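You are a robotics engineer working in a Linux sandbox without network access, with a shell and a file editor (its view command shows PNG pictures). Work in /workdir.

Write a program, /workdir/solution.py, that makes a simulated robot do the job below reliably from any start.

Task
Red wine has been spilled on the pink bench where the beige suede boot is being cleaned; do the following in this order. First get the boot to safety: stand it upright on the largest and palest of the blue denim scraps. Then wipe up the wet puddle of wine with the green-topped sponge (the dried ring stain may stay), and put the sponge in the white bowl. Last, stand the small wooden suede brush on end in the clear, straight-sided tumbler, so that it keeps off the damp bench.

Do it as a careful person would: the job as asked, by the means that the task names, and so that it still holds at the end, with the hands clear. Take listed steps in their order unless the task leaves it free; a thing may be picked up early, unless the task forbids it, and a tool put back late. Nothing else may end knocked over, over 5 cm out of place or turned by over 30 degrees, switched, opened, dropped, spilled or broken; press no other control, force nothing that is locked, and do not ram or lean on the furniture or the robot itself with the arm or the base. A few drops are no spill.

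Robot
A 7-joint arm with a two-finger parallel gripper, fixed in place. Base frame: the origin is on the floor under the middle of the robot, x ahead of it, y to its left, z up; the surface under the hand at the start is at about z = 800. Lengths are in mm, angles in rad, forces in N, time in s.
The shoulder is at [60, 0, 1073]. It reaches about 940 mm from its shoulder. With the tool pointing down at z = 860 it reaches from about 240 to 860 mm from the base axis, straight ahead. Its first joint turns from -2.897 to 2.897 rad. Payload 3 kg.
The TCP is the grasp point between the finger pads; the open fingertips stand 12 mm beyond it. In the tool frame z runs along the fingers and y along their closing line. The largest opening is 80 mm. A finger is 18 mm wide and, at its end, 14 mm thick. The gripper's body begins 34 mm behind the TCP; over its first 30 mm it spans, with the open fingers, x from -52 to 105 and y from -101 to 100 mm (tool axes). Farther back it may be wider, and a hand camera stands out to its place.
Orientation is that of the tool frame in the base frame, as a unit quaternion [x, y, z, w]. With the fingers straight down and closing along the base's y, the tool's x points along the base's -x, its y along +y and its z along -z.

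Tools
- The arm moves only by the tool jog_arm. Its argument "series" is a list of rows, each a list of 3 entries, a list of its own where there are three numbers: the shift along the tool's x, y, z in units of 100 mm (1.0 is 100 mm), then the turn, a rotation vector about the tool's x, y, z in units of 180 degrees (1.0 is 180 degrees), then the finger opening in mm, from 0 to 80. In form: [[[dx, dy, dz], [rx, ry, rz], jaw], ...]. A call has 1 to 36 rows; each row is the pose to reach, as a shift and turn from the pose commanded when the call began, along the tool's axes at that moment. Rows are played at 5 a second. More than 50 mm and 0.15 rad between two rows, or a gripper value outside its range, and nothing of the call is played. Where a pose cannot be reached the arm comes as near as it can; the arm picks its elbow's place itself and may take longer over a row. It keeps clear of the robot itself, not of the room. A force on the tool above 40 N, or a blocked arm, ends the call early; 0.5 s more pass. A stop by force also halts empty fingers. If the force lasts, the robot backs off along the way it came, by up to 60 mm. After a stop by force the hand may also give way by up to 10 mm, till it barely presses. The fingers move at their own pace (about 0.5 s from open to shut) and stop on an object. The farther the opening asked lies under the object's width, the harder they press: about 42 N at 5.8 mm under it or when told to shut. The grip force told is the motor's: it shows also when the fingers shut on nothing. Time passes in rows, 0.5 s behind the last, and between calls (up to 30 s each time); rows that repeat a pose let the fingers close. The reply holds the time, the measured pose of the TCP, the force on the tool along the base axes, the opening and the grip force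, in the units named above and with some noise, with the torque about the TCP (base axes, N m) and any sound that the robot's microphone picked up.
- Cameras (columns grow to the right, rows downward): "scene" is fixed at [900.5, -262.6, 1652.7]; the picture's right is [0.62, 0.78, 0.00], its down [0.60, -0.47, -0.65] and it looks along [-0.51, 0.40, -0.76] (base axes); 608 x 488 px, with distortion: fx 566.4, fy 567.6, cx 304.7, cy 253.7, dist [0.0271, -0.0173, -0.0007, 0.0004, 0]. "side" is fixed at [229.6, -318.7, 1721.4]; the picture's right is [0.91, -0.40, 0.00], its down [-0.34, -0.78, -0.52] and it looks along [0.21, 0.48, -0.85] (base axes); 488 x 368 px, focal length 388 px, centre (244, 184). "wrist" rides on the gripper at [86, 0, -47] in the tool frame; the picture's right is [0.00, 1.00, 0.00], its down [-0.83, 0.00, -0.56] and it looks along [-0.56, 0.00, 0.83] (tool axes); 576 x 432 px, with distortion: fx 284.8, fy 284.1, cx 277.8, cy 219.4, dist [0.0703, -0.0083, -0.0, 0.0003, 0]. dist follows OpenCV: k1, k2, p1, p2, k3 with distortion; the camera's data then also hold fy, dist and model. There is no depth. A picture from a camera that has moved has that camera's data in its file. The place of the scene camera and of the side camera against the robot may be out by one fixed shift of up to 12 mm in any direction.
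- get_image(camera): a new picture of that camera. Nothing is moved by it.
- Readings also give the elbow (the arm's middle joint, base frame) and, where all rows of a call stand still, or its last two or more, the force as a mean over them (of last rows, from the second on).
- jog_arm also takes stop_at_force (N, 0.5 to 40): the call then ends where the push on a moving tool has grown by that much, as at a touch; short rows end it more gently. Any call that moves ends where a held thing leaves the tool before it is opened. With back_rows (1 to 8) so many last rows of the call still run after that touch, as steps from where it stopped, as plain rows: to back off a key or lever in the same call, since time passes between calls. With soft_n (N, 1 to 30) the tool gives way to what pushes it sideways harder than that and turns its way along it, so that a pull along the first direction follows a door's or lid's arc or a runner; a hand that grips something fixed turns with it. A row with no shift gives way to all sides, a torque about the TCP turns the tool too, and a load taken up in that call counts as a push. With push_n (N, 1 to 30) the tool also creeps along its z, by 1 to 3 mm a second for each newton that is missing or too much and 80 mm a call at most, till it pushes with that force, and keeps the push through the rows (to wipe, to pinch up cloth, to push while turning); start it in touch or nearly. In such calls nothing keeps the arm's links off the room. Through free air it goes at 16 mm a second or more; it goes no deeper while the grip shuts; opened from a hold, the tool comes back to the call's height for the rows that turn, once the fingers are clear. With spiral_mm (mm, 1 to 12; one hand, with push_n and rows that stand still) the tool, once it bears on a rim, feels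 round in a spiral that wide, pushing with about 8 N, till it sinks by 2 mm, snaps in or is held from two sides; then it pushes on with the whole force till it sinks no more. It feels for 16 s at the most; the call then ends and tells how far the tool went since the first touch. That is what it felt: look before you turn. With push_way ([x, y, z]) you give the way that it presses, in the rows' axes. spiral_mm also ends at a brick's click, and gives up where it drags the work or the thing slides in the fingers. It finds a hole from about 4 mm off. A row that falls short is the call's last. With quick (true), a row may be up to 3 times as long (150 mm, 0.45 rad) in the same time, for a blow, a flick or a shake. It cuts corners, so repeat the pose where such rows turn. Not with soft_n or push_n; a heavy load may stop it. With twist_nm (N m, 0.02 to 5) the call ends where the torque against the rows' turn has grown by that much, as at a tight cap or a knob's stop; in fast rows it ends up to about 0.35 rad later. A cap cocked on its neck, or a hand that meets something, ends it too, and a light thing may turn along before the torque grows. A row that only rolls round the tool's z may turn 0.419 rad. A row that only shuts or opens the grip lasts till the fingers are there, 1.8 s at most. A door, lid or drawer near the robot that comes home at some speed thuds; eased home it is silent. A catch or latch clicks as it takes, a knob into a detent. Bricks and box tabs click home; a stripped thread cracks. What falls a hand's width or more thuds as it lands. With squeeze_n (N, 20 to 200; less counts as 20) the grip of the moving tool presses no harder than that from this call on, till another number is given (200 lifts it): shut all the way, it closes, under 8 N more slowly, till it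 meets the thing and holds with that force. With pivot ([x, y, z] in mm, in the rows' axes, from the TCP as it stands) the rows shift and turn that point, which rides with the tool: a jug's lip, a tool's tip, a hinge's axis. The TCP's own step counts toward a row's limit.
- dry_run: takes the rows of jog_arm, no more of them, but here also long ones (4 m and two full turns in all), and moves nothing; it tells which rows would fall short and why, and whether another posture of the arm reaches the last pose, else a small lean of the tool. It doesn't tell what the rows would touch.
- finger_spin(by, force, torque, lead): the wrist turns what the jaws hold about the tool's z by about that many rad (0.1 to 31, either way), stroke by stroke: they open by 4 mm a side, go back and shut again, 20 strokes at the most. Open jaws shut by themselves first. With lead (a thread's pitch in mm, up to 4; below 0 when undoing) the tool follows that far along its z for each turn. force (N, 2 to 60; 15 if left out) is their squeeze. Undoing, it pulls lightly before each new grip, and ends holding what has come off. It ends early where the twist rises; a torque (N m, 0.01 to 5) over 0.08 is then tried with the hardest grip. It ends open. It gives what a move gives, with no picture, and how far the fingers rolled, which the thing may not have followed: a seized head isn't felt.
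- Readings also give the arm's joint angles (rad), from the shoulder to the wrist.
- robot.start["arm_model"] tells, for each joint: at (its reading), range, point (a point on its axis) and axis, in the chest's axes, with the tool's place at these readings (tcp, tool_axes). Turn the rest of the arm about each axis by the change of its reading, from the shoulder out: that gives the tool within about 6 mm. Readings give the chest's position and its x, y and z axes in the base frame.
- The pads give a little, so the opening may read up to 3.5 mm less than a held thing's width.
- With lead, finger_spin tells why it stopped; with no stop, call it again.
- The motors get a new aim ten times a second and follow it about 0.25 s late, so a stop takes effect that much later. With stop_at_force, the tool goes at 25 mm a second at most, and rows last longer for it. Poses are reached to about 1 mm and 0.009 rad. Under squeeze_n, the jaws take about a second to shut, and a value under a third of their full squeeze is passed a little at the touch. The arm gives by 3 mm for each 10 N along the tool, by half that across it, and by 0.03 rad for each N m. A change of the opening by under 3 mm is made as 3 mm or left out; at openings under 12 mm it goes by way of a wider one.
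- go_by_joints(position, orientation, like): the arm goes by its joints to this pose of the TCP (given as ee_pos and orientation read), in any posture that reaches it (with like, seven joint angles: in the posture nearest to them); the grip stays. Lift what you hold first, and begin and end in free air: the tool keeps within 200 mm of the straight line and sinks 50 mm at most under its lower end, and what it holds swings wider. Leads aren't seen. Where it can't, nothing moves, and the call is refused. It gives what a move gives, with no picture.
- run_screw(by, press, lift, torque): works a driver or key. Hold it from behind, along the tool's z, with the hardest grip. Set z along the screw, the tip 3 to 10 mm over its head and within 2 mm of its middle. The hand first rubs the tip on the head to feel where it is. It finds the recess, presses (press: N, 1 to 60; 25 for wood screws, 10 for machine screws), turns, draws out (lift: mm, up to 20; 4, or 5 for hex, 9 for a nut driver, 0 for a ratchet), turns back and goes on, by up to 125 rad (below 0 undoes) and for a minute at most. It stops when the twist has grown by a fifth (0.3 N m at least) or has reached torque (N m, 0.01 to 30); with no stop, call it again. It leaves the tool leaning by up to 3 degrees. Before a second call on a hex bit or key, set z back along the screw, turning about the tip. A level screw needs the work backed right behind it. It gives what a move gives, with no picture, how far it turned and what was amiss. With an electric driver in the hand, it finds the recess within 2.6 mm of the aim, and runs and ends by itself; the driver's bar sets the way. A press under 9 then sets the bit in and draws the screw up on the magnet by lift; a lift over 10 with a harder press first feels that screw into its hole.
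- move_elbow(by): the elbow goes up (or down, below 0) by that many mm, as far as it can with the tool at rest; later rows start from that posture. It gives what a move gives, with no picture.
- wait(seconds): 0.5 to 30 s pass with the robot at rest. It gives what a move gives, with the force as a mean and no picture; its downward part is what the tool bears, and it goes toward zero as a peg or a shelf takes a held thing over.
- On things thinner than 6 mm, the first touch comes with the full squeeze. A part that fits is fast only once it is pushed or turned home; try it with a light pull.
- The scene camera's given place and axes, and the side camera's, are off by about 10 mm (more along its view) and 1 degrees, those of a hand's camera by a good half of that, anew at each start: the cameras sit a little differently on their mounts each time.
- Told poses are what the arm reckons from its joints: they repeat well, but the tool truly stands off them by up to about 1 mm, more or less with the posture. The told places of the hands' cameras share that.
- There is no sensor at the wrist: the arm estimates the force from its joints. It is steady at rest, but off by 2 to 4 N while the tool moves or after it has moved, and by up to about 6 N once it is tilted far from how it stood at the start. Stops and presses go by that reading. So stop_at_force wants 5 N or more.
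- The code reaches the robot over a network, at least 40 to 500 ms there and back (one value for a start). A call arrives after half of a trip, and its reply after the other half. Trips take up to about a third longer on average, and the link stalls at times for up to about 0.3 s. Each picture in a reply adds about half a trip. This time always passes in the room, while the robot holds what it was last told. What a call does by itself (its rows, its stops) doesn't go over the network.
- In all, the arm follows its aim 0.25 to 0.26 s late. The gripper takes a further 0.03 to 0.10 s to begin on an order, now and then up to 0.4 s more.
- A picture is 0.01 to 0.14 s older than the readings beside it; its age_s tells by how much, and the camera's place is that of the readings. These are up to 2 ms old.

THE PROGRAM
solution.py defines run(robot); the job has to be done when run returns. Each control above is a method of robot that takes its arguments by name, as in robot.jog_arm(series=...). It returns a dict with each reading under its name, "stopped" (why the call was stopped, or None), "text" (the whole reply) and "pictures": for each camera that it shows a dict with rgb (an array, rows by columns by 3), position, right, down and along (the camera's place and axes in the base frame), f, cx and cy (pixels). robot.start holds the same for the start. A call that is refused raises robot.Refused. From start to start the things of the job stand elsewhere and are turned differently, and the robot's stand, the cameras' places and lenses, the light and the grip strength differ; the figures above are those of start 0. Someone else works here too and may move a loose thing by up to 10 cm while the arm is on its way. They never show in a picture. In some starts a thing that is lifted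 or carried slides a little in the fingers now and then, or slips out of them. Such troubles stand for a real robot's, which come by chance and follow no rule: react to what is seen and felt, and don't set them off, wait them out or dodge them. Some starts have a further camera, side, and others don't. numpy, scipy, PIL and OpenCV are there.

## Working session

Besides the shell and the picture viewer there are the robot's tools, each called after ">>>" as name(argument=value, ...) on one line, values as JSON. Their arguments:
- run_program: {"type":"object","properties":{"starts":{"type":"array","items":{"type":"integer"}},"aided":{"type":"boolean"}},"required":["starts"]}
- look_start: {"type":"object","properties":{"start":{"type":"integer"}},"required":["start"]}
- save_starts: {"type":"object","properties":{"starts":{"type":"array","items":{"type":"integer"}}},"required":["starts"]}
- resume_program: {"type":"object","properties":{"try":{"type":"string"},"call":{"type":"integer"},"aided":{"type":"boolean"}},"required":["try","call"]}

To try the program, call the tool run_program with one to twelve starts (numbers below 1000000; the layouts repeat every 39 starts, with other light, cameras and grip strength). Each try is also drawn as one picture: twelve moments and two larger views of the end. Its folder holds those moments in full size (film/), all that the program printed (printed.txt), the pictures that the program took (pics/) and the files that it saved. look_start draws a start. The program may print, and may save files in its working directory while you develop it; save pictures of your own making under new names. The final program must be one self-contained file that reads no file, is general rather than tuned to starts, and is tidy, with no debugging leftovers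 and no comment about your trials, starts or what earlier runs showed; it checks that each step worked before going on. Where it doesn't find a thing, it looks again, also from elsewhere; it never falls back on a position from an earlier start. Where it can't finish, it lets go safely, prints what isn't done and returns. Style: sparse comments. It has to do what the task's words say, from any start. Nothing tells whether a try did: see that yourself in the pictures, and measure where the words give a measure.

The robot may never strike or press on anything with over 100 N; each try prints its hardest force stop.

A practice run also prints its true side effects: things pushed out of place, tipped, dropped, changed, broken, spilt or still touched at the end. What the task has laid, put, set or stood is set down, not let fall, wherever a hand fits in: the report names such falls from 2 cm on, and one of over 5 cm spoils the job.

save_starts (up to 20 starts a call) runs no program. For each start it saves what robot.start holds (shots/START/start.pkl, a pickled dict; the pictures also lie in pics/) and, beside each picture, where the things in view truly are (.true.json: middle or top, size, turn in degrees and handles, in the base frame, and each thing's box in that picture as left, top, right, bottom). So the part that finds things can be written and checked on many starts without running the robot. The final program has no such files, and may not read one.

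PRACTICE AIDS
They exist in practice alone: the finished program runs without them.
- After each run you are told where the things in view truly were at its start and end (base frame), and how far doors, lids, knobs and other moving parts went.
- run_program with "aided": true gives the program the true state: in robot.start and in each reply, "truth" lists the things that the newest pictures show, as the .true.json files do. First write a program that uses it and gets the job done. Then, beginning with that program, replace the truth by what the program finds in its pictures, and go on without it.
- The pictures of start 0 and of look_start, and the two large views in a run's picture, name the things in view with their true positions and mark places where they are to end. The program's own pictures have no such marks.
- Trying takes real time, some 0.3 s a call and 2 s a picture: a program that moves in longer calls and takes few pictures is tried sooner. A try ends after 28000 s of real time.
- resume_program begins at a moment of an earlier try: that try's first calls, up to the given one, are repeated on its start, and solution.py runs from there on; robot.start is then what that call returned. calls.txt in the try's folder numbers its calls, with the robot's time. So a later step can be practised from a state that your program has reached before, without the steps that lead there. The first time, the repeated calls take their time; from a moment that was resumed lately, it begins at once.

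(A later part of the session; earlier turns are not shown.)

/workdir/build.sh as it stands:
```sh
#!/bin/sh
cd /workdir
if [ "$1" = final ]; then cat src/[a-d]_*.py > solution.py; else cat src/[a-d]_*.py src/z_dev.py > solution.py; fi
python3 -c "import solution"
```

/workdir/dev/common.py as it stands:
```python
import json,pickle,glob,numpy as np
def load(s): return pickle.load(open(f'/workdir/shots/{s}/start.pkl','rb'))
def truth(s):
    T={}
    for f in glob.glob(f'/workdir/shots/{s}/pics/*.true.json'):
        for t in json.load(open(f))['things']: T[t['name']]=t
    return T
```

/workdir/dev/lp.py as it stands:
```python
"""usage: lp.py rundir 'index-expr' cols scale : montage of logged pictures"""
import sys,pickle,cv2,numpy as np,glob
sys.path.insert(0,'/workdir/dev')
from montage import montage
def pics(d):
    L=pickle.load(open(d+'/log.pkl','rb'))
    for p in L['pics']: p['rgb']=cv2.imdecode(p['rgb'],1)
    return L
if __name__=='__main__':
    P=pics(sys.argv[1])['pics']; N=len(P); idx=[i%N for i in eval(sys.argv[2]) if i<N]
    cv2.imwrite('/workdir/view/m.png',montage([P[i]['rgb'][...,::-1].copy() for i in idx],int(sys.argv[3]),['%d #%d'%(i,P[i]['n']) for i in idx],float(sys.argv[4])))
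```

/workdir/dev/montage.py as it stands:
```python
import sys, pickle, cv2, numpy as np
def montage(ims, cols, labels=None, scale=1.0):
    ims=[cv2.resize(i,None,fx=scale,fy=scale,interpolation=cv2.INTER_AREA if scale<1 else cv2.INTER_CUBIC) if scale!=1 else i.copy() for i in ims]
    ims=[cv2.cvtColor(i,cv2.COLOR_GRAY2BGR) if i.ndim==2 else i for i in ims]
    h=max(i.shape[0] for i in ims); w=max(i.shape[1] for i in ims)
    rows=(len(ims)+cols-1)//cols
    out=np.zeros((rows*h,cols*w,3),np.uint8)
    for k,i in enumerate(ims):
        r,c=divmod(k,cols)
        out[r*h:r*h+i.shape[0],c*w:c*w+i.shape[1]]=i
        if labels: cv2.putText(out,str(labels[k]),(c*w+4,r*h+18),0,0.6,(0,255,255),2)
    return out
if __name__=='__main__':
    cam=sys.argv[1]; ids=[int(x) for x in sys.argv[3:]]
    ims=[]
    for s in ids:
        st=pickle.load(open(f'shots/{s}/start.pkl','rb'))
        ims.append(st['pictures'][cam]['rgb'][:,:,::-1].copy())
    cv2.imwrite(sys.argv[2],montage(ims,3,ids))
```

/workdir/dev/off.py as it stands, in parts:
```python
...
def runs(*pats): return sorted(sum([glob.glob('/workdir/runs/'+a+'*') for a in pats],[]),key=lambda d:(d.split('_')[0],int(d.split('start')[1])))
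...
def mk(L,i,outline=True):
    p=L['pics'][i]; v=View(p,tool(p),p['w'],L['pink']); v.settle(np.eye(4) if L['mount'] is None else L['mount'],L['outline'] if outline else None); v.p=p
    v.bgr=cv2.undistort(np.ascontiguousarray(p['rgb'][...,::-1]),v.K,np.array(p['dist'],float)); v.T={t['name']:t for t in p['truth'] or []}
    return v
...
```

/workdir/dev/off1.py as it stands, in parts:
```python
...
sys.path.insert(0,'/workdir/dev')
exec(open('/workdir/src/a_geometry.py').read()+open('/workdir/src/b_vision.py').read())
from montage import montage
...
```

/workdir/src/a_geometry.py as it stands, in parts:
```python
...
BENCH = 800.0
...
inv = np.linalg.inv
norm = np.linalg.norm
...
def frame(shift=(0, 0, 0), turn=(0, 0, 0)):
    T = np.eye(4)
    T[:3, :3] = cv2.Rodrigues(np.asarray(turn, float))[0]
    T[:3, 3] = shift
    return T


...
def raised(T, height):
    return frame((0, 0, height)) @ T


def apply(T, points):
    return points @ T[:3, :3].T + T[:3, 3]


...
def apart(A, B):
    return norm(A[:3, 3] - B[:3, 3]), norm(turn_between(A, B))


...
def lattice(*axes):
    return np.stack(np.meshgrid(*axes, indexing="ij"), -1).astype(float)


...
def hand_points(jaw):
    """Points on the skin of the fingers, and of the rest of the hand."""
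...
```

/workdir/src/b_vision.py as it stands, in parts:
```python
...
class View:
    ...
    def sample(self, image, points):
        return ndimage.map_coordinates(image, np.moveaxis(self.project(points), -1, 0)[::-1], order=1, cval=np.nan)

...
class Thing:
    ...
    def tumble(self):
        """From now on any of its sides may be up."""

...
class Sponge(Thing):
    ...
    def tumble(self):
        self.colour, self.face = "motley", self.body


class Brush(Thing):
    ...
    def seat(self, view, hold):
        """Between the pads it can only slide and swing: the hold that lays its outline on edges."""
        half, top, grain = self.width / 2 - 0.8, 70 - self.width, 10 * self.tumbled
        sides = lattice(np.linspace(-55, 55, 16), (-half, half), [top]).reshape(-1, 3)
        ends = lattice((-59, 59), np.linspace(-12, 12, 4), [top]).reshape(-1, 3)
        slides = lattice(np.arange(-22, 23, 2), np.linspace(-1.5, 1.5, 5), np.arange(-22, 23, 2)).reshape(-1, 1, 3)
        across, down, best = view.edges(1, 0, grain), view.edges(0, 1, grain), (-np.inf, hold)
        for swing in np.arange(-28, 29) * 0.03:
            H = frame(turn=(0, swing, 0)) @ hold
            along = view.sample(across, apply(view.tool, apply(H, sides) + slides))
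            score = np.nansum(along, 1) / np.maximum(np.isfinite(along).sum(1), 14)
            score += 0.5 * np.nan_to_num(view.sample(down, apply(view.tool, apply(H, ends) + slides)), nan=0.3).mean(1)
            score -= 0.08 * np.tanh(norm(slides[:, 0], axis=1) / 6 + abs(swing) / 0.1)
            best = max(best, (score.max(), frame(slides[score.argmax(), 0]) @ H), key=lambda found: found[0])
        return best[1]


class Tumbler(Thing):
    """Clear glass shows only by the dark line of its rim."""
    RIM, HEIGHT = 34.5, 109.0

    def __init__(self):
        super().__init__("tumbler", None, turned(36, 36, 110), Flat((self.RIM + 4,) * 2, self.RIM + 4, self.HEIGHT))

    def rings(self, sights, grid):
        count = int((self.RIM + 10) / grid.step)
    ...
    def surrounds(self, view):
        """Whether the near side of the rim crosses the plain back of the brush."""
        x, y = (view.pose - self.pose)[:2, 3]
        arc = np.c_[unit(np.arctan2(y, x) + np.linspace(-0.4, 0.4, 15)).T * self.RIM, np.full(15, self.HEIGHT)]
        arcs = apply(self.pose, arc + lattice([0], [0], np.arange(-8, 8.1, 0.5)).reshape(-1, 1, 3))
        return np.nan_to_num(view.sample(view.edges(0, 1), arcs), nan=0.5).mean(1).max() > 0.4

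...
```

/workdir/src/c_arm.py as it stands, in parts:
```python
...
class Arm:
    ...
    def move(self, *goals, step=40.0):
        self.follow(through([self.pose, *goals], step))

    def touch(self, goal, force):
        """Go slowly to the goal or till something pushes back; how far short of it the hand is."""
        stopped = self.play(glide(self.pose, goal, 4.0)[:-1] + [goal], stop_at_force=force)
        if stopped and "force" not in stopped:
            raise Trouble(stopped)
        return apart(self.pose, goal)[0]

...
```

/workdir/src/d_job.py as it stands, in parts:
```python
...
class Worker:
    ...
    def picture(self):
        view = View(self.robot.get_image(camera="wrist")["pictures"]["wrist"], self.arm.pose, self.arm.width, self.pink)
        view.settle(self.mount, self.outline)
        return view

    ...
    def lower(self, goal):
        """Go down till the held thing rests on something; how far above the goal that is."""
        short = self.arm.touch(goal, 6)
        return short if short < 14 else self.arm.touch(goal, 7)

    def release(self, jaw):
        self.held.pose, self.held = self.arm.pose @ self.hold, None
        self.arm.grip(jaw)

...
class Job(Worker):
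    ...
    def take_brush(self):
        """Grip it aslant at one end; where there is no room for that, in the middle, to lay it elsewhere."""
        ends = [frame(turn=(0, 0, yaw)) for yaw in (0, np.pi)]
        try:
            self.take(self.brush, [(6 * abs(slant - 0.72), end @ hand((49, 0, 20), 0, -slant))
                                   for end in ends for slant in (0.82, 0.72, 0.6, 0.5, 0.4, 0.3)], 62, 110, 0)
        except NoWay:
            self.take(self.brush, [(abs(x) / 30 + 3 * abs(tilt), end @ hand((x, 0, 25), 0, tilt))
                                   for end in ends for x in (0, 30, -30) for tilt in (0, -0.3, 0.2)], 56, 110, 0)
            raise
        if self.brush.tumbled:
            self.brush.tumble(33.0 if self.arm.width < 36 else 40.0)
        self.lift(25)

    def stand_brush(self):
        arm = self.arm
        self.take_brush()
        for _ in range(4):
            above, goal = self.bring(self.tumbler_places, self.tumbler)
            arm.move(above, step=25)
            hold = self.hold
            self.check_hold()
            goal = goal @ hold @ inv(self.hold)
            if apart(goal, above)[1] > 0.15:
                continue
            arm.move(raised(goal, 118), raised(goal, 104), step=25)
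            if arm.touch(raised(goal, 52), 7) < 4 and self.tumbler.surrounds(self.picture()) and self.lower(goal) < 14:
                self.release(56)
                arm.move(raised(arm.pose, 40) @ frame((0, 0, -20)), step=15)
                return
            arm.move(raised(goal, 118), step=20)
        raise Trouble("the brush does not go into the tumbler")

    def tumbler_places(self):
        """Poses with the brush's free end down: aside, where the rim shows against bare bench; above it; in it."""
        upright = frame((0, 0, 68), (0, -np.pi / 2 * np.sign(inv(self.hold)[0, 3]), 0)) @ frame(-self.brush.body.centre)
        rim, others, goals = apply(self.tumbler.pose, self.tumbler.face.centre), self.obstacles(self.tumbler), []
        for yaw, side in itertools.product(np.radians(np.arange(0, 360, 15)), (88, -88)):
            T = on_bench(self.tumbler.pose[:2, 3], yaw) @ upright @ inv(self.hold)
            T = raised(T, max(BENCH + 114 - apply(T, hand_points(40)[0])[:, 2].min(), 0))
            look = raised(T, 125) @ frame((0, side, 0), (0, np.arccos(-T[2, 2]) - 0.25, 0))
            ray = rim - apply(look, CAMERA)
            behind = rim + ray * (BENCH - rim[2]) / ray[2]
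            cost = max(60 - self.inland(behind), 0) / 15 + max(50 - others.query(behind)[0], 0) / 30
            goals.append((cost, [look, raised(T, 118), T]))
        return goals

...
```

View /workdir/view/m.png

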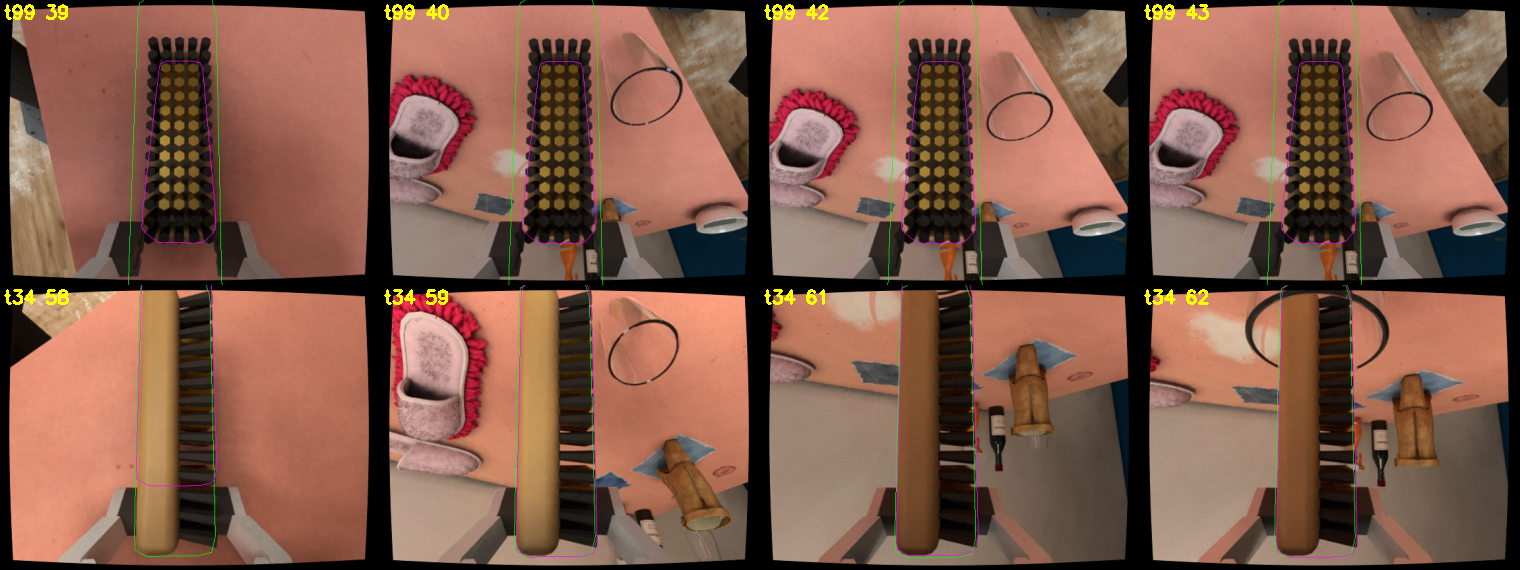

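```bash
cd /workdir && grep "" runs/017_start99/trace.txt | awk '$1>198 && $1<203' | cut -c1-125; python3 - <<'E'
p='src/b_vision.py'; s=open(p).read()
a=s.index('        half, top, grain = self.width / 2 - 0.8'); b=s.index('class Tumbler')
s=s[:a]+'''        half, top, grain = self.width / 2 - 0.8, 70 - self.width, 10 * self.tumbled
        across, down, length = view.edges(1, 0, grain), view.edges(0, 1, grain), np.linspace(-55, 55, 16)
        lines = [(1.0, across, length, (-half, half)), (-0.3, across, length[::2], (-half - 5, half + 5)),
                 (0.5, down, (-59, 59), (-12, -4, 4, 12)), (-0.4, across, (-72, -66, 66, 72), (-half, half))]
        slides = lattice(np.arange(-22, 23, 2), np.linspace(-1.5, 1.5, 5), np.arange(-22, 23, 2)).reshape(-1, 1, 3)
        best = (-np.inf, hold)
        for swing in np.arange(-28, 29) * 0.03:
            H = frame(turn=(0, swing, 0)) @ hold
            score = -0.08 * np.tanh(norm(slides[:, 0], axis=1) / 6 + abs(swing) / 0.1)
            for weight, edges, xs, ys in lines:
                found = view.sample(edges, apply(view.tool, apply(H, lattice(xs, ys, [top]).reshape(-1, 3)) + slides))
                if xs is length:
                    score += np.nansum(found, 1) / np.maximum(np.isfinite(found).sum(1), 14)
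                else:
                    score += weight * np.nan_to_num(found, nan=0.3).mean(1)
            best = max(best, (score.max(), frame(slides[score.argmax(), 0]) @ H), key=lambda option: option[0])
        return best[1]


'''+s[b:]
open(p,'w').write(s)
E
cat > dev/seat.py <<'E'
exec(open('/workdir/dev/off.py').read())
from multiprocessing import Pool
def one(d):
    L=pics(d); out=[]; h0=None; tumbled=False; prev=None; rng=np.random.default_rng(1); k=0
    for i,p in enumerate(L['pics']):
        if p['held']!='brush':
            h0=None; continue
        if h0 is None:
            h0=p['hold']; k=0; t={t['name']:t for t in p['truth']}.get('suede brush'); tumbled=bool(t) and t['tilt']>45
        k+=1
        if k>5: continue
        v=mk(L,i); t=v.T.get('suede brush')
        if not t: continue
        b=Brush()
        if tumbled: b.tumble(33.0 if p['w']<34.2 else 40.0)
        c=apply(inv(v.tool),np.array(t['centre'])); ref=apply(h0,np.array([0,0,(73-b.width)/2 if not tumbled else 18.2]))
        e=[]
        for pert in (np.eye(4),frame((rng.uniform(-8,8),0,rng.uniform(-8,8)),(0,rng.uniform(-.4,.4),0))):
            h=b.seat(v,pert@h0); e.append(norm(apply(h,b.body.centre)-c))
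        out.append((d[5:],i,tumbled,round(norm(ref-c),1),*np.round(e,1)))
    return out
with Pool(8) as P: R=sum(P.map(one,runs(*sys.argv[1:])),[])
for tb in (False,True):
    A=np.array([r[3:] for r in R if r[2]==tb]); print(tb,len(A),'median',np.median(A,0),'90%',np.percentile(A,90,axis=0),'max',A.max(0))
print([tuple(map(str,r)) for r in R if max(r[4:])>7][:25])
E
nproc; time python3 dev/seat.py 015_start3 016 017
```

```text
 198.2   #114 jog 11 stop_at_force=10 [658 -58 820] h-62 t41 F [1.2, -0.4, 0.3] w 61.60 0.10 q [-0.3  0.8  0.   1.6  0.5  1.3
 198.2   #115 pic 38 wrist
 198.2 spot brush True <629.5 -4.2 800.0 0.0 0.0 117.7> err [-2.5  4.8] yaw 0 m 0.96 cpu 0.0
 198.2 watch brush 12.43 cpu 0.1
 200.3   #116 jog 3 [658 -58 820] h-62 t41 F [1.3, -0.3, 0.2] w 39.60 29.20 q [-0.3  0.8  0.   1.6  0.5  1.3  0.6] 
 202.0   #117 jog 2 [658 -58 845] h-62 t41 F [1.5, -0.4, -1.8] w 35.10 29.30 q [-0.3  0.7  0.   1.6  0.5  1.4  0.6] 
 202.0   #118 pic 39 wrist
 202.0 check_hold brush off [-1.  1. 10.] tilt 180 w 35.10 <2.4 0.4 74.1 -157.0 0.3 -87.8> cpu 0.5
 202.0    choose 2016 evals 45 cost -0.19 strain 0.57 -197.04 0 False cpu 0.5
2
False 177 median [1.2 1.6 2.2] 90% [2.2 3.1 9.1] max [ 3.4 25.3 25.6]
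True 11 median [5.8 7.4 6.1] 90% [28.9  8.6 11.5] max [28.9  9.6 12.5]
[('dir/runs/015_start31', '30', 'False', '1.4', '1.2', '9.5'), ('dir/runs/015_start31', '33', 'False', '1.7', '1.7', '9.4'), ('dir/runs/015_start31', '75', 'False', '1.1', '0.6', '7.6'), ('dir/runs/015_start34', '49', 'True', '5.8', '7.5', '0.6'), ('dir/runs/015_start34', '58', 'True', '1.8', '0.3', '11.5'), ('dir/runs/015_start34', '59', 'True', '1.3', '0.7', '9.3'), ('dir/runs/015_start34', '62', 'True', '2.0', '0.9', '12.5'), ('dir/runs/016_start31', '33', 'False', '1.9', '19.7', '20.6'), ('dir/runs/016_start78', '33', 'False', '1.1', '25.3', '25.6'), ('dir/runs/016_start79', '30', 'False', '1.1', '2.7', '9.2'), ('dir/runs/016_start79', '32', 'False', '0.9', '2.9', '8.4'), ('dir/runs/016_start79', '33', 'False', '0.9', '3.1', '10.2'), ('dir/runs/016_start80', '30', 'False', '0.2', '2.8', '9.6'), ('dir/runs/016_start80', '31', 'False', '0.9', '2.0', '9.1'), ('dir/runs/016_start80', '33', 'False', '0.8', '22.2', '24.4'), ('dir/runs/016_start81', '33', 'False', '1.5', '1.1', '10.1'), ('dir/runs/016_start81', '35', 'False', '0.8', '2.7', '23.8'), ('dir/runs/016_start82', '31', 'False', '1.5', '7.9', '8.3'), ('dir/runs/016_start86', '30', 'False', '1.1', '1.1', '14.9'), ('dir/runs/016_start87', '52', 'False', '1.0', '1.0', '7.6'), ('dir/runs/016_start87', '56', 'False', '0.5', '0.5', '7.2'), ('dir/runs/017_start88', '33', 'False', '1.5', '3.1', '9.9'), ('dir/runs/017_start88', '34', 'False', '1.7', '0.8', '15.3'), ('dir/runs/017_start88', '35', 'False', '1.4', '1.3', '15.2'), ('dir/runs/017_start88', '36', 'False', '2.1', '4.5', '9.9')]
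real	2m56.877s
user	5m38.074s
sys	0m1.669s
```

```bash
cd /workdir && python3 - <<'E'
p='src/d_job.py'; s=open(p).read()
def rep(a,b):
    global s
    assert s.count(a)==1,a
    s=s.replace(a,b)
rep('''        ends = [frame(turn=(0, 0, yaw)) for yaw in (0, np.pi)]
''','''        ends = [frame((0, 0, -3 * self.brush.tumbled), (0, 0, yaw)) for yaw in (0, np.pi)]
''')
rep("33.0 if self.arm.width < 36 else 40.0","33.0 if self.arm.width < 34.2 else 40.0")
rep('''            if arm.touch(raised(goal, 52), 7) < 4 and self.tumbler.surrounds(self.picture()) and self.lower(goal) < 14:
                self.release(56)
                arm.move(raised(arm.pose, 40) @ frame((0, 0, -20)), step=15)
                return
''','''            if arm.touch(raised(goal, 52), 7) < 4 and self.tumbler.surrounds(self.picture()):
                self.lower(raised(goal, -self.over_rim(goal)))
                if arm.pose[2, 3] < goal[2, 3] + 14:
                    self.release(56)
                    arm.move(raised(arm.pose, 40) @ frame((0, 0, -20)), step=15)
                    return
''')
rep('''            T = raised(T, max(BENCH + 114 - apply(T, hand_points(40)[0])[:, 2].min(), 0))
''','''            T = raised(T, max(-self.over_rim(T), 0))
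''')
rep('''    def tumbler_places(self):
''','''    def over_rim(self, T):
        """How far the hand can sink from this pose before the fingers come near the tumbler's rim."""
        return apply(T, hand_points(40)[0])[:, 2].min() - BENCH - self.tumbler.HEIGHT - 5

    def tumbler_places(self):
''')
open(p,'w').write(s)
p='dev/seat.py'; s=open(p).read()
rep("if k>5","if k>4")
rep("e.append(norm(apply(h,b.body.centre)-c))","r=(apply(h,b.body.centre)-c)@h0[:3,:3]; e+=[abs(r[0]),abs(r[2]),np.degrees(apart(h,h0)[1])]")
rep("if max(r[4:])>7","if max(r[4:])>7 and (max(r[4:7])>5 or max(r[8:])>5)")
open(p,'w').write(s)
E
./build.sh; python3 dev/seat.py 015_start34 016_start8 017_start9
```

```text
False 69 median [1.4 1.1 0.7 0.  1.5 0.9 0.9] 90% [2.3 2.7 1.7 1.7 5.  2.1 2.7] max [ 2.9  7.6  2.8  3.4 14.9  2.7  4. ]
True 9 median [5.8 7.3 0.5 0.  4.  1.  2.7] 90% [28.3  8.8  1.  14.1  9.9  3.3 14. ] max [28.9  9.6  1.1 15.5 11.5  5.4 14.9]
[('dir/runs/015_start34', '49', 'True', '5.8', '7.5', '0.0', '0.0', '0.0', '0.5', '2.3'), ('dir/runs/016_start82', '31', 'False', '1.5', '7.6', '1.9', '1.7', '8.1', '2.0', '0.8'), ('dir/runs/017_start99', '39', 'True', '27.2', '7.3', '1.1', '13.8', '2.9', '2.8', '13.8'), ('dir/runs/017_start99', '40', 'True', '28.1', '9.6', '0.1', '15.5', '9.5', '0.1', '14.9'), ('dir/runs/017_start99', '41', 'True', '28.1', '8.6', '0.2', '13.8', '8.3', '0.0', '13.7'), ('dir/runs/017_start99', '42', 'True', '28.9', '8.4', '0.9', '13.8', '2.4', '5.4', '5.6')]
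```

>>> run_program(starts=[101,102,103,104,105,106,107,108,110,112,114,115], aided=true)

```text
start 101: the program ran to its end; ended at 181 s after 102 calls; force stops 0; side effects: none; picture: runs/018_start101/film.png
truly, at the start (base frame, mm): suede boot middle [683.0, 211.0, 894.0], turned -148.0 degrees; pale denim scrap middle [594.0, 527.0, 801.0], its own corners [[594.0, 404.0, 801.0], [711.0, 549.0, 802.0], [597.0, 644.0, 801.0], [479.0, 499.0, 801.0]], 100% lying open; sponge middle [418.0, 309.0, 816.0]; white bowl middle [256.0, 499.0, 831.0], turned -25.0 degrees; suede brush middle [595.0, 54.0, 816.0], turned -36.0 degrees; tumbler middle [704.0, -25.0, 855.0], turned -178.0 degrees
truly, at the end (base frame, mm): suede boot middle [597.0, 528.0, 895.0], turned -174.0 degrees; pale denim scrap middle [593.0, 527.0, 801.0], its own corners [[594.0, 404.0, 801.0], [710.0, 550.0, 802.0], [596.0, 644.0, 801.0], [479.0, 498.0, 801.0]], 100% lying open; sponge middle [257.0, 499.0, 833.0]; white bowl middle [256.0, 499.0, 831.0], turned -25.0 degrees; suede brush middle [709.0, -22.0, 869.0], turned -165.0 degrees; tumbler middle [704.0, -25.0, 855.0], turned -178.0 degrees; wine glass middle [516.0, 813.0, 902.0], turned 45.0 degrees
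truly, parts that move: shoe care drawer slides from 0 (shut) to 340 (open) mm: 0 at the start, 0 to 0 on the way, 0 at the end

start 102: the program ran to its end; ended at 168 s after 102 calls; force stops 0; side effects: none; picture: runs/018_start102/film.png
truly, at the start (base frame, mm): suede boot middle [607.0, 379.0, 894.0], turned -135.0 degrees; pale denim scrap middle [346.0, 704.0, 801.0], its own corners [[346.0, 581.0, 801.0], [463.0, 726.0, 802.0], [349.0, 821.0, 801.0], [232.0, 676.0, 801.0]], 100% lying open; sponge middle [198.0, 600.0, 816.0]; white bowl middle [53.0, 790.0, 831.0], turned 25.0 degrees; suede brush middle [362.0, 346.0, 816.0], turned -110.0 degrees; tumbler middle [456.0, 185.0, 855.0], turned -130.0 degrees
truly, at the end (base frame, mm): suede boot middle [346.0, 703.0, 895.0], turned -84.0 degrees; pale denim scrap middle [346.0, 703.0, 801.0], its own corners [[346.0, 580.0, 801.0], [463.0, 725.0, 802.0], [350.0, 821.0, 801.0], [232.0, 675.0, 801.0]], 100% lying open; sponge middle [53.0, 791.0, 833.0]; white bowl middle [53.0, 790.0, 831.0], turned 25.0 degrees; suede brush middle [455.0, 190.0, 869.0], turned -105.0 degrees; tumbler middle [456.0, 185.0, 855.0], turned -130.0 degrees; wine glass middle [269.0, 990.0, 902.0], turned 45.0 degrees
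truly, parts that move: shoe care drawer slides from 0 (shut) to 340 (open) mm: 0 at the start, 0 to 0 on the way, 0 at the end; small spray bottle trigger turns from 0 (shut) to 20 (open) degrees: -0 at the start, -0 to -0 on the way, -0 at the end; craft drawer slides from 0 (shut) to 340 (open) mm: 0 at the start, 0 to 0 on the way, 0 at the end

start 103: the program ran to its end; ended at 283 s after 147 calls; force stops 0; side effects: none; picture: runs/018_start103/film.png
truly, at the start (base frame, mm): suede boot middle [481.0, 459.0, 894.0], turned 136.0 degrees; pale denim scrap middle [311.0, 598.0, 801.0], its own corners [[311.0, 475.0, 801.0], [428.0, 620.0, 802.0], [314.0, 715.0, 801.0], [197.0, 570.0, 801.0]], 100% lying open; sponge middle [18.0, 456.0, 816.0]; white bowl middle [52.0, 709.0, 831.0], turned 135.0 degrees; suede brush middle [468.0, 65.0, 816.0], turned -106.0 degrees; tumbler middle [144.0, 262.0, 855.0], turned -162.0 degrees; small spray bottle trigger middle [414.0, 838.0, 980.0], turned to -0.0 degrees (shut 0.0, open 20.0)
truly, at the end (base frame, mm): suede boot middle [310.0, 596.0, 895.0], turned 96.0 degrees; pale denim scrap middle [312.0, 602.0, 801.0], its own corners [[312.0, 479.0, 801.0], [429.0, 625.0, 802.0], [315.0, 720.0, 801.0], [198.0, 574.0, 801.0]], 100% lying open; sponge middle [52.0, 710.0, 833.0]; white bowl middle [52.0, 709.0, 831.0], turned 135.0 degrees; suede brush middle [143.0, 262.0, 869.0], turned -165.0 degrees; tumbler middle [144.0, 262.0, 855.0], turned -162.0 degrees; wine glass middle [234.0, 884.0, 902.0], turned 45.0 degrees; small spray bottle trigger middle [414.0, 838.0, 980.0], turned to -0.0 degrees (shut 0.0, open 20.0); wine bottle cap middle [330.0, 967.0, 1087.0],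 turned -45.0 degrees; wine bottle middle [330.0, 967.0, 949.0], turned -45.0 degrees
truly, parts that move: small spray bottle trigger turns from 0 (shut) to 20 (open) degrees: -0 at the start, -0 to -0 on the way, -0 at the end

start 104: the program ran to its end; ended at 186 s after 100 calls; force stops 0; side effects: none; picture: runs/018_start104/film.png
truly, at the start (base frame, mm): suede boot middle [679.0, 339.0, 894.0], turned -41.0 degrees; pale denim scrap middle [523.0, 598.0, 801.0], its own corners [[523.0, 475.0, 801.0], [640.0, 620.0, 802.0], [526.0, 715.0, 801.0], [409.0, 570.0, 801.0]], 100% lying open; sponge middle [339.0, 380.0, 816.0]; white bowl middle [307.0, 673.0, 831.0], turned 58.0 degrees; suede brush middle [513.0, 125.0, 816.0], turned 18.0 degrees; tumbler middle [646.0, -14.0, 855.0], turned 57.0 degrees
truly, at the end (base frame, mm): suede boot middle [524.0, 596.0, 895.0], turned -85.0 degrees; pale denim scrap middle [522.0, 597.0, 801.0], its own corners [[522.0, 474.0, 801.0], [640.0, 619.0, 802.0], [526.0, 715.0, 801.0], [408.0, 569.0, 801.0]], 100% lying open; sponge middle [308.0, 674.0, 833.0]; white bowl middle [307.0, 673.0, 831.0], turned 58.0 degrees; suede brush middle [646.0, -15.0, 869.0], turned 13.0 degrees; tumbler middle [646.0, -14.0, 855.0], turned 57.0 degrees; wine glass middle [446.0, 884.0, 902.0], turned 45.0 degrees
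truly, parts that move: shoe care drawer slides from 0 (shut) to 340 (open) mm: 0 at the start, 0 to 0 on the way, 0 at the end; craft drawer slides from 0 (shut) to 340 (open) mm: 0 at the start, 0 to 0 on the way, 0 at the end; small spray bottle trigger turns from 0 (shut) to 20 (open) degrees: -0 at the start, -0 to -0 on the way, -0 at the end

start 105: the program ran to its end; ended at 205 s after 96 calls; force stops 0; side effects: none; picture: runs/018_start105/film.png
truly, at the start (base frame, mm): suede boot middle [510.0, 496.0, 894.0], turned 20.0 degrees; pale denim scrap middle [381.0, 668.0, 801.0], its own corners [[381.0, 546.0, 801.0], [499.0, 691.0, 802.0], [385.0, 786.0, 801.0], [267.0, 641.0, 801.0]], 100% lying open; sponge middle [175.0, 402.0, 816.0]; white bowl middle [14.0, 616.0, 831.0], turned 68.0 degrees; suede brush middle [634.0, 331.0, 816.0], turned -135.0 degrees; tumbler middle [390.0, 286.0, 855.0], turned 6.0 degrees
truly, at the end (base frame, mm): suede boot middle [379.0, 668.0, 895.0], turned 6.0 degrees; pale denim scrap middle [382.0, 669.0, 801.0], its own corners [[382.0, 546.0, 801.0], [499.0, 691.0, 802.0], [385.0, 786.0, 801.0], [268.0, 641.0, 801.0]], 100% lying open; sponge middle [14.0, 616.0, 833.0]; white bowl middle [14.0, 616.0, 831.0], turned 68.0 degrees; suede brush middle [385.0, 291.0, 869.0], turned -75.0 degrees; tumbler middle [390.0, 286.0, 855.0], turned 6.0 degrees
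truly, parts that move: small spray bottle trigger turns from 0 (shut) to 20 (open) degrees: -0 at the start, -0 to -0 on the way, -0 at the end; shoe care drawer slides from 0 (shut) to 340 (open) mm: 0 at the start, 0 to 0 on the way, 0 at the end; craft drawer slides from 0 (shut) to 340 (open) mm: 0 at the start, 0 to 0 on the way, 0 at the end

start 106: the program ran to its end; ended at 159 s after 96 calls; force stops 0; side effects: none; picture: runs/018_start106/film.png
truly, at the start (base frame, mm): suede boot middle [547.0, -89.0, 894.0], turned -46.0 degrees; pale denim scrap middle [642.0, 253.0, 801.0], its own corners [[555.0, 166.0, 801.0], [741.0, 186.0, 802.0], [728.0, 334.0, 801.0], [542.0, 314.0, 801.0]], 100% lying open; sponge middle [349.0, 279.0, 816.0]; white bowl middle [582.0, 538.0, 831.0], turned 87.0 degrees; suede brush middle [336.0, -29.0, 816.0], turned -141.0 degrees; tumbler middle [320.0, -188.0, 855.0], turned -139.0 degrees
truly, at the end (base frame, mm): suede boot middle [641.0, 254.0, 895.0], turned -40.0 degrees; pale denim scrap middle [643.0, 253.0, 801.0], its own corners [[556.0, 166.0, 801.0], [742.0, 186.0, 802.0], [729.0, 334.0, 801.0], [543.0, 314.0, 801.0]], 100% lying open; sponge middle [583.0, 539.0, 833.0]; white bowl middle [582.0, 538.0, 831.0], turned 87.0 degrees; suede brush middle [320.0, -187.0, 869.0], turned -120.0 degrees; tumbler middle [320.0, -188.0, 855.0], turned -139.0 degrees; wine glass middle [790.0, 510.0, 902.0], turned 0.0 degrees; small spray bottle trigger middle [939.0, 350.0, 980.0], turned to -0.0 degrees (shut 0.0, open 20.0); wine bottle cap middle [970.0, 500.0, 1087.0], turned -90.0 degrees
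truly, parts that move: small spray bottle trigger turns from 0 (shut) to 20 (open) degrees: -0 at the start, -0 to -0 on the way, -0 at the end

start 107: the program ran to its end; ended at 211 s after 97 calls; force stops 0; side effects: none; picture: runs/018_start107/film.png
truly, at the start (base frame, mm): suede boot middle [666.0, -194.0, 894.0], turned 0.0 degrees; pale denim scrap middle [642.0, 253.0, 801.0], its own corners [[555.0, 166.0, 801.0], [741.0, 186.0, 802.0], [728.0, 334.0, 801.0], [542.0, 314.0, 801.0]], 100% lying open; sponge middle [416.0, 256.0, 816.0]; white bowl middle [355.0, 502.0, 831.0], turned 16.0 degrees; suede brush middle [461.0, -236.0, 816.0], turned -77.0 degrees; tumbler middle [394.0, -65.0, 855.0], turned 101.0 degrees
truly, at the end (base frame, mm): suede boot middle [643.0, 254.0, 895.0], turned -40.0 degrees; pale denim scrap middle [642.0, 253.0, 801.0], its own corners [[556.0, 166.0, 801.0], [741.0, 186.0, 802.0], [728.0, 334.0, 801.0], [542.0, 314.0, 801.0]], 100% lying open; sponge middle [356.0, 502.0, 833.0]; white bowl middle [355.0, 502.0, 831.0], turned 16.0 degrees; suede brush middle [394.0, -59.0, 869.0], turned 75.0 degrees; tumbler middle [394.0, -65.0, 855.0], turned 101.0 degrees
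truly, parts that move: small spray bottle trigger turns from 0 (shut) to 20 (open) degrees: -0 at the start, -0 to -0 on the way, -0 at the end

start 108: the program ran to its end; ended at 361 s after 183 calls; force stops 0; side effects: none; picture: runs/018_start108/film.png
truly, at the start (base frame, mm): suede boot middle [611.0, 358.0, 894.0], turned -136.0 degrees; pale denim scrap middle [311.0, 668.0, 801.0], its own corners [[311.0, 546.0, 801.0], [428.0, 691.0, 802.0], [314.0, 786.0, 801.0], [197.0, 641.0, 801.0]], 100% lying open; sponge middle [106.0, 443.0, 816.0]; white bowl middle [139.0, 786.0, 831.0], turned -45.0 degrees; suede brush middle [485.0, 202.0, 816.0], turned -13.0 degrees; tumbler middle [297.0, 271.0, 855.0], turned -131.0 degrees
truly, at the end (base frame, mm): suede boot middle [310.0, 670.0, 895.0], turned -84.0 degrees; pale denim scrap middle [311.0, 669.0, 801.0], its own corners [[311.0, 546.0, 801.0], [428.0, 691.0, 802.0], [314.0, 787.0, 801.0], [197.0, 641.0, 801.0]], 100% lying open; sponge middle [56.0, 799.0, 833.0]; white bowl middle [56.0, 798.0, 831.0], turned -45.0 degrees; suede brush middle [296.0, 273.0, 869.0], turned 120.0 degrees; tumbler middle [297.0, 271.0, 855.0], turned -131.0 degrees; wine glass middle [234.0, 955.0, 902.0], turned 45.0 degrees
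truly, parts that move: small spray bottle trigger turns from 0 (shut) to 20 (open) degrees: -0 at the start, -0 to -0 on the way, -0 at the end; shoe care drawer slides from 0 (shut) to 340 (open) mm: 0 at the start, 0 to 0 on the way, 0 at the end

start 110: the program ran to its end; ended at 167 s after 96 calls; force stops 0; side effects: none; picture: runs/018_start110/film.png
truly, at the start (base frame, mm): suede boot middle [722.0, -100.0, 894.0], turned 100.0 degrees; pale denim scrap middle [692.0, 253.0, 801.0], its own corners [[605.0, 166.0, 801.0], [791.0, 186.0, 802.0], [778.0, 334.0, 801.0], [592.0, 314.0, 801.0]], 100% lying open; sponge middle [460.0, 253.0, 816.0]; white bowl middle [372.0, 483.0, 831.0], turned -30.0 degrees; suede brush middle [470.0, -186.0, 816.0], turned -158.0 degrees; tumbler middle [433.0, -57.0, 855.0], turned -117.0 degrees
truly, at the end (base frame, mm): suede boot middle [694.0, 251.0, 895.0], turned 140.0 degrees; pale denim scrap middle [693.0, 253.0, 801.0], its own corners [[606.0, 166.0, 801.0], [792.0, 186.0, 802.0], [778.0, 334.0, 801.0], [592.0, 313.0, 801.0]], 100% lying open; sponge middle [373.0, 482.0, 833.0]; white bowl middle [372.0, 483.0, 831.0], turned -30.0 degrees; suede brush middle [432.0, -57.0, 869.0], turned -105.0 degrees; tumbler middle [433.0, -57.0, 855.0], turned -117.0 degrees
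truly, parts that move: small spray bottle trigger turns from 0 (shut) to 20 (open) degrees: -0 at the start, -0 to -0 on the way, -0 at the end

start 112: the program ran to its end; ended at 193 s after 125 calls; force stops 0; side effects: none; picture: runs/018_start112/film.png
truly, at the start (base frame, mm): suede boot middle [441.0, -450.0, 894.0], turned 24.0 degrees; pale denim scrap middle [704.0, -275.0, 801.0], its own corners [[581.0, -275.0, 801.0], [726.0, -392.0, 802.0], [821.0, -278.0, 801.0], [676.0, -161.0, 801.0]], 100% lying open; sponge middle [634.0, -64.0, 816.0]; white bowl middle [701.0, 117.0, 831.0], turned 14.0 degrees; suede brush middle [267.0, -220.0, 816.0], turned 89.0 degrees; tumbler middle [289.0, -399.0, 855.0], turned 152.0 degrees
truly, at the end (base frame, mm): suede boot middle [701.0, -273.0, 895.0], turned 10.0 degrees; pale denim scrap middle [705.0, -275.0, 801.0], its own corners [[582.0, -274.0, 801.0], [727.0, -392.0, 802.0], [822.0, -278.0, 801.0], [677.0, -161.0, 801.0]], 100% lying open; sponge middle [703.0, 117.0, 833.0]; white bowl middle [701.0, 117.0, 831.0], turned 14.0 degrees; suede brush middle [289.0, -400.0, 869.0], turned 180.0 degrees; tumbler middle [289.0, -399.0, 855.0], turned 152.0 degrees
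truly, parts that move: small spray bottle trigger turns from 0 (shut) to 20 (open) degrees: -0 at the start, -0 to -0 on the way, -0 at the end; shoe care drawer slides from 0 (shut) to 340 (open) mm: 0 at the start, 0 to 0 on the way, 0 at the end; craft drawer slides from 0 (shut) to 340 (open) mm: 0 at the start, 0 to 0 on the way, 0 at the end

start 114: the program ran to its end; ended at 165 s after 96 calls; force stops 0; side effects: none; picture: runs/018_start114/film.png
truly, at the start (base frame, mm): suede boot middle [599.0, -92.0, 894.0], turned 105.0 degrees; pale denim scrap middle [692.0, 253.0, 801.0], its own corners [[605.0, 166.0, 801.0], [791.0, 186.0, 802.0], [778.0, 334.0, 801.0], [592.0, 314.0, 801.0]], 100% lying open; sponge middle [346.0, 331.0, 816.0]; white bowl middle [409.0, 482.0, 831.0], turned -91.0 degrees; suede brush middle [412.0, -349.0, 816.0], turned -57.0 degrees; tumbler middle [448.0, -115.0, 855.0], turned 77.0 degrees
truly, at the end (base frame, mm): suede boot middle [691.0, 254.0, 895.0], turned 139.0 degrees; pale denim scrap middle [692.0, 253.0, 801.0], its own corners [[606.0, 166.0, 801.0], [791.0, 186.0, 802.0], [777.0, 334.0, 801.0], [591.0, 314.0, 801.0]], 100% lying open; sponge middle [410.0, 483.0, 833.0]; white bowl middle [409.0, 482.0, 831.0], turned -91.0 degrees; suede brush middle [448.0, -112.0, 869.0], turned 47.0 degrees; tumbler middle [448.0, -115.0, 855.0], turned 77.0 degrees
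truly, parts that move: small spray bottle trigger turns from 0 (shut) to 20 (open) degrees: -0 at the start, -0 to -0 on the way, -0 at the end

start 115: the program ran to its end; ended at 480 s after 263 calls; force stops 0; side effects: none; picture: runs/018_start115/film.png
truly, at the start (base frame, mm): suede boot middle [586.0, -105.0, 894.0], turned -35.0 degrees; pale denim scrap middle [642.0, 203.0, 801.0], its own corners [[555.0, 116.0, 801.0], [741.0, 136.0, 802.0], [728.0, 284.0, 801.0], [542.0, 264.0, 801.0]], 100% lying open; sponge middle [391.0, 184.0, 816.0]; white bowl middle [318.0, 357.0, 831.0], turned 111.0 degrees; suede brush middle [436.0, -350.0, 816.0], turned 154.0 degrees; tumbler middle [383.0, -73.0, 855.0], turned -49.0 degrees
truly, at the end (base frame, mm): suede boot middle [641.0, 204.0, 895.0], turned -39.0 degrees; pale denim scrap middle [643.0, 203.0, 801.0], its own corners [[556.0, 116.0, 801.0], [741.0, 136.0, 802.0], [728.0, 284.0, 801.0], [542.0, 264.0, 801.0]], 100% lying open; sponge middle [318.0, 358.0, 833.0]; white bowl middle [318.0, 357.0, 831.0], turned 111.0 degrees; suede brush middle [383.0, -73.0, 869.0], turned -90.0 degrees; tumbler middle [383.0, -73.0, 855.0], turned -49.0 degrees
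truly, parts that move: small spray bottle trigger turns from 0 (shut) to 20 (open) degrees: -0 at the start, -0 to -0 on the way, -0 at the end; shoe care drawer slides from 0 (shut) to 340 (open) mm: 0 at the start, 0 to 0 on the way, 0 at the end; craft drawer slides from 0 (shut) to 340 (open) mm: 0 at the start, 0 to 0 on the way, 0 at the end
```

```bash
cd /workdir && sed -i 's/^        elif w\[1\].startswith(.#.): show=(/        elif w[1].startswith("#") and "left the tool" in l: show=False\n&/' dev/sum.py && python3 dev/sum.py 018 | cut -c1-120 | awk '/^==/{n=0} n++<12'
```

```text
== 018_start101 layout 23  180.5 
   41.8 lower 13.01
   119.4 watch brush 51.79
== 018_start102 layout 24  167.7 
   114.5 watch brush 59.09
   116.2 watch brush 26.00
== 018_start103 layout 25  282.6 
   35.2 !! stand_boot Trouble stopped in row 3: the held thing left the tool; the commanded pose is now the measured one
   55.7 boot_stands False
   75.3 lower 15.40
   187.4 !! stand_brush Trouble stopped in row 20: the held thing left the tool; the commanded pose is now the measured 
   206.1 brush_in_tumbler False
== 018_start104 layout 26  185.6 
   124.8 watch brush 77.55
== 018_start105 layout 27  203.7 
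== 018_start106 layout 28  159.0 
== 018_start107 layout 29  209.7 
== 018_start108 layout 30  360.8 
   39.9 !! stand_boot Trouble stopped in row 5: the held thing left the tool; the commanded pose is now the measured one
   60.0 spot boot False <577.8 391.0 800.0 -0.0 -0.0 -140.3> err [-0.2  0. ] yaw 0 m 0.92
   63.4 boot_stands False
   114.0    choose 720 evals 321 cost 3.25 strain 13.20 0 0 False cpu 7.2
   154.8 spot bowl False <138.6 784.7 800.0 0.0 0.0 -0.0> err [ 82.6 -13.3] yaw  m 0.14
   154.8 watch bowl inf
   154.8 spot bowl False <138.6 784.7 800.0 0.0 0.0 -0.0> err [ 82.6 -13.3] yaw  m 0.15
   154.8 spot bowl False <138.6 784.7 800.0 0.0 0.0 -0.0> err [ 82.6 -13.3] yaw  m 0.15
   154.8 spot bowl False <138.6 784.7 800.0 0.0 0.0 -0.0> err [ 82.6 -13.3] yaw  m 0.15
   163.4 spot bowl False <138.6 784.7 800.0 0.0 0.0 -0.0> err [ 82.6 -13.3] yaw  m 0.14
   166.1 spot bowl True <644.1 572.7 800.0 0.0 0.0 -0.0> err [ 588.1 -225.3] yaw  m 0.73
== 018_start110 layout 32  167.1 
== 018_start112 layout 34  192.5 
   38.3 lower 13.80
   98.0 !! reach_over NoWay there is no clear way for the arm
   109.0 !! stand_brush NoWay there is no clear way for the arm
   137.1 brush_in_tumbler False
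== 018_start114 layout 36  164.4 
== 018_start115 layout 37  479.6 
   59.0    choose 720 evals 391 cost 33.78 strain 2.48 0 0 False cpu 7.8
   82.5 look_for_wine 415
   82.5    choose 720 evals 424 cost 28.88 strain 5.16 0 0 False cpu 8.4
   108.3 look_for_wine 193 cpu 2.4
   108.3 !! wipe NoWay there is no clear way for the arm
   157.4 !! wipe Trouble stopped in row 2: the held thing left the tool; the commanded pose is now the measured one
   188.2 !! wipe NoWay there is no clear way for the arm
   230.0 !! wipe NoWay there is no clear way for the arm
   270.9    choose 720 evals 584 cost 61.08 strain 8.16 0 0 False cpu 10.5
   285.4 carry cpu 10.6
   296.3 look_for_wine 51 cpu 3.6
```

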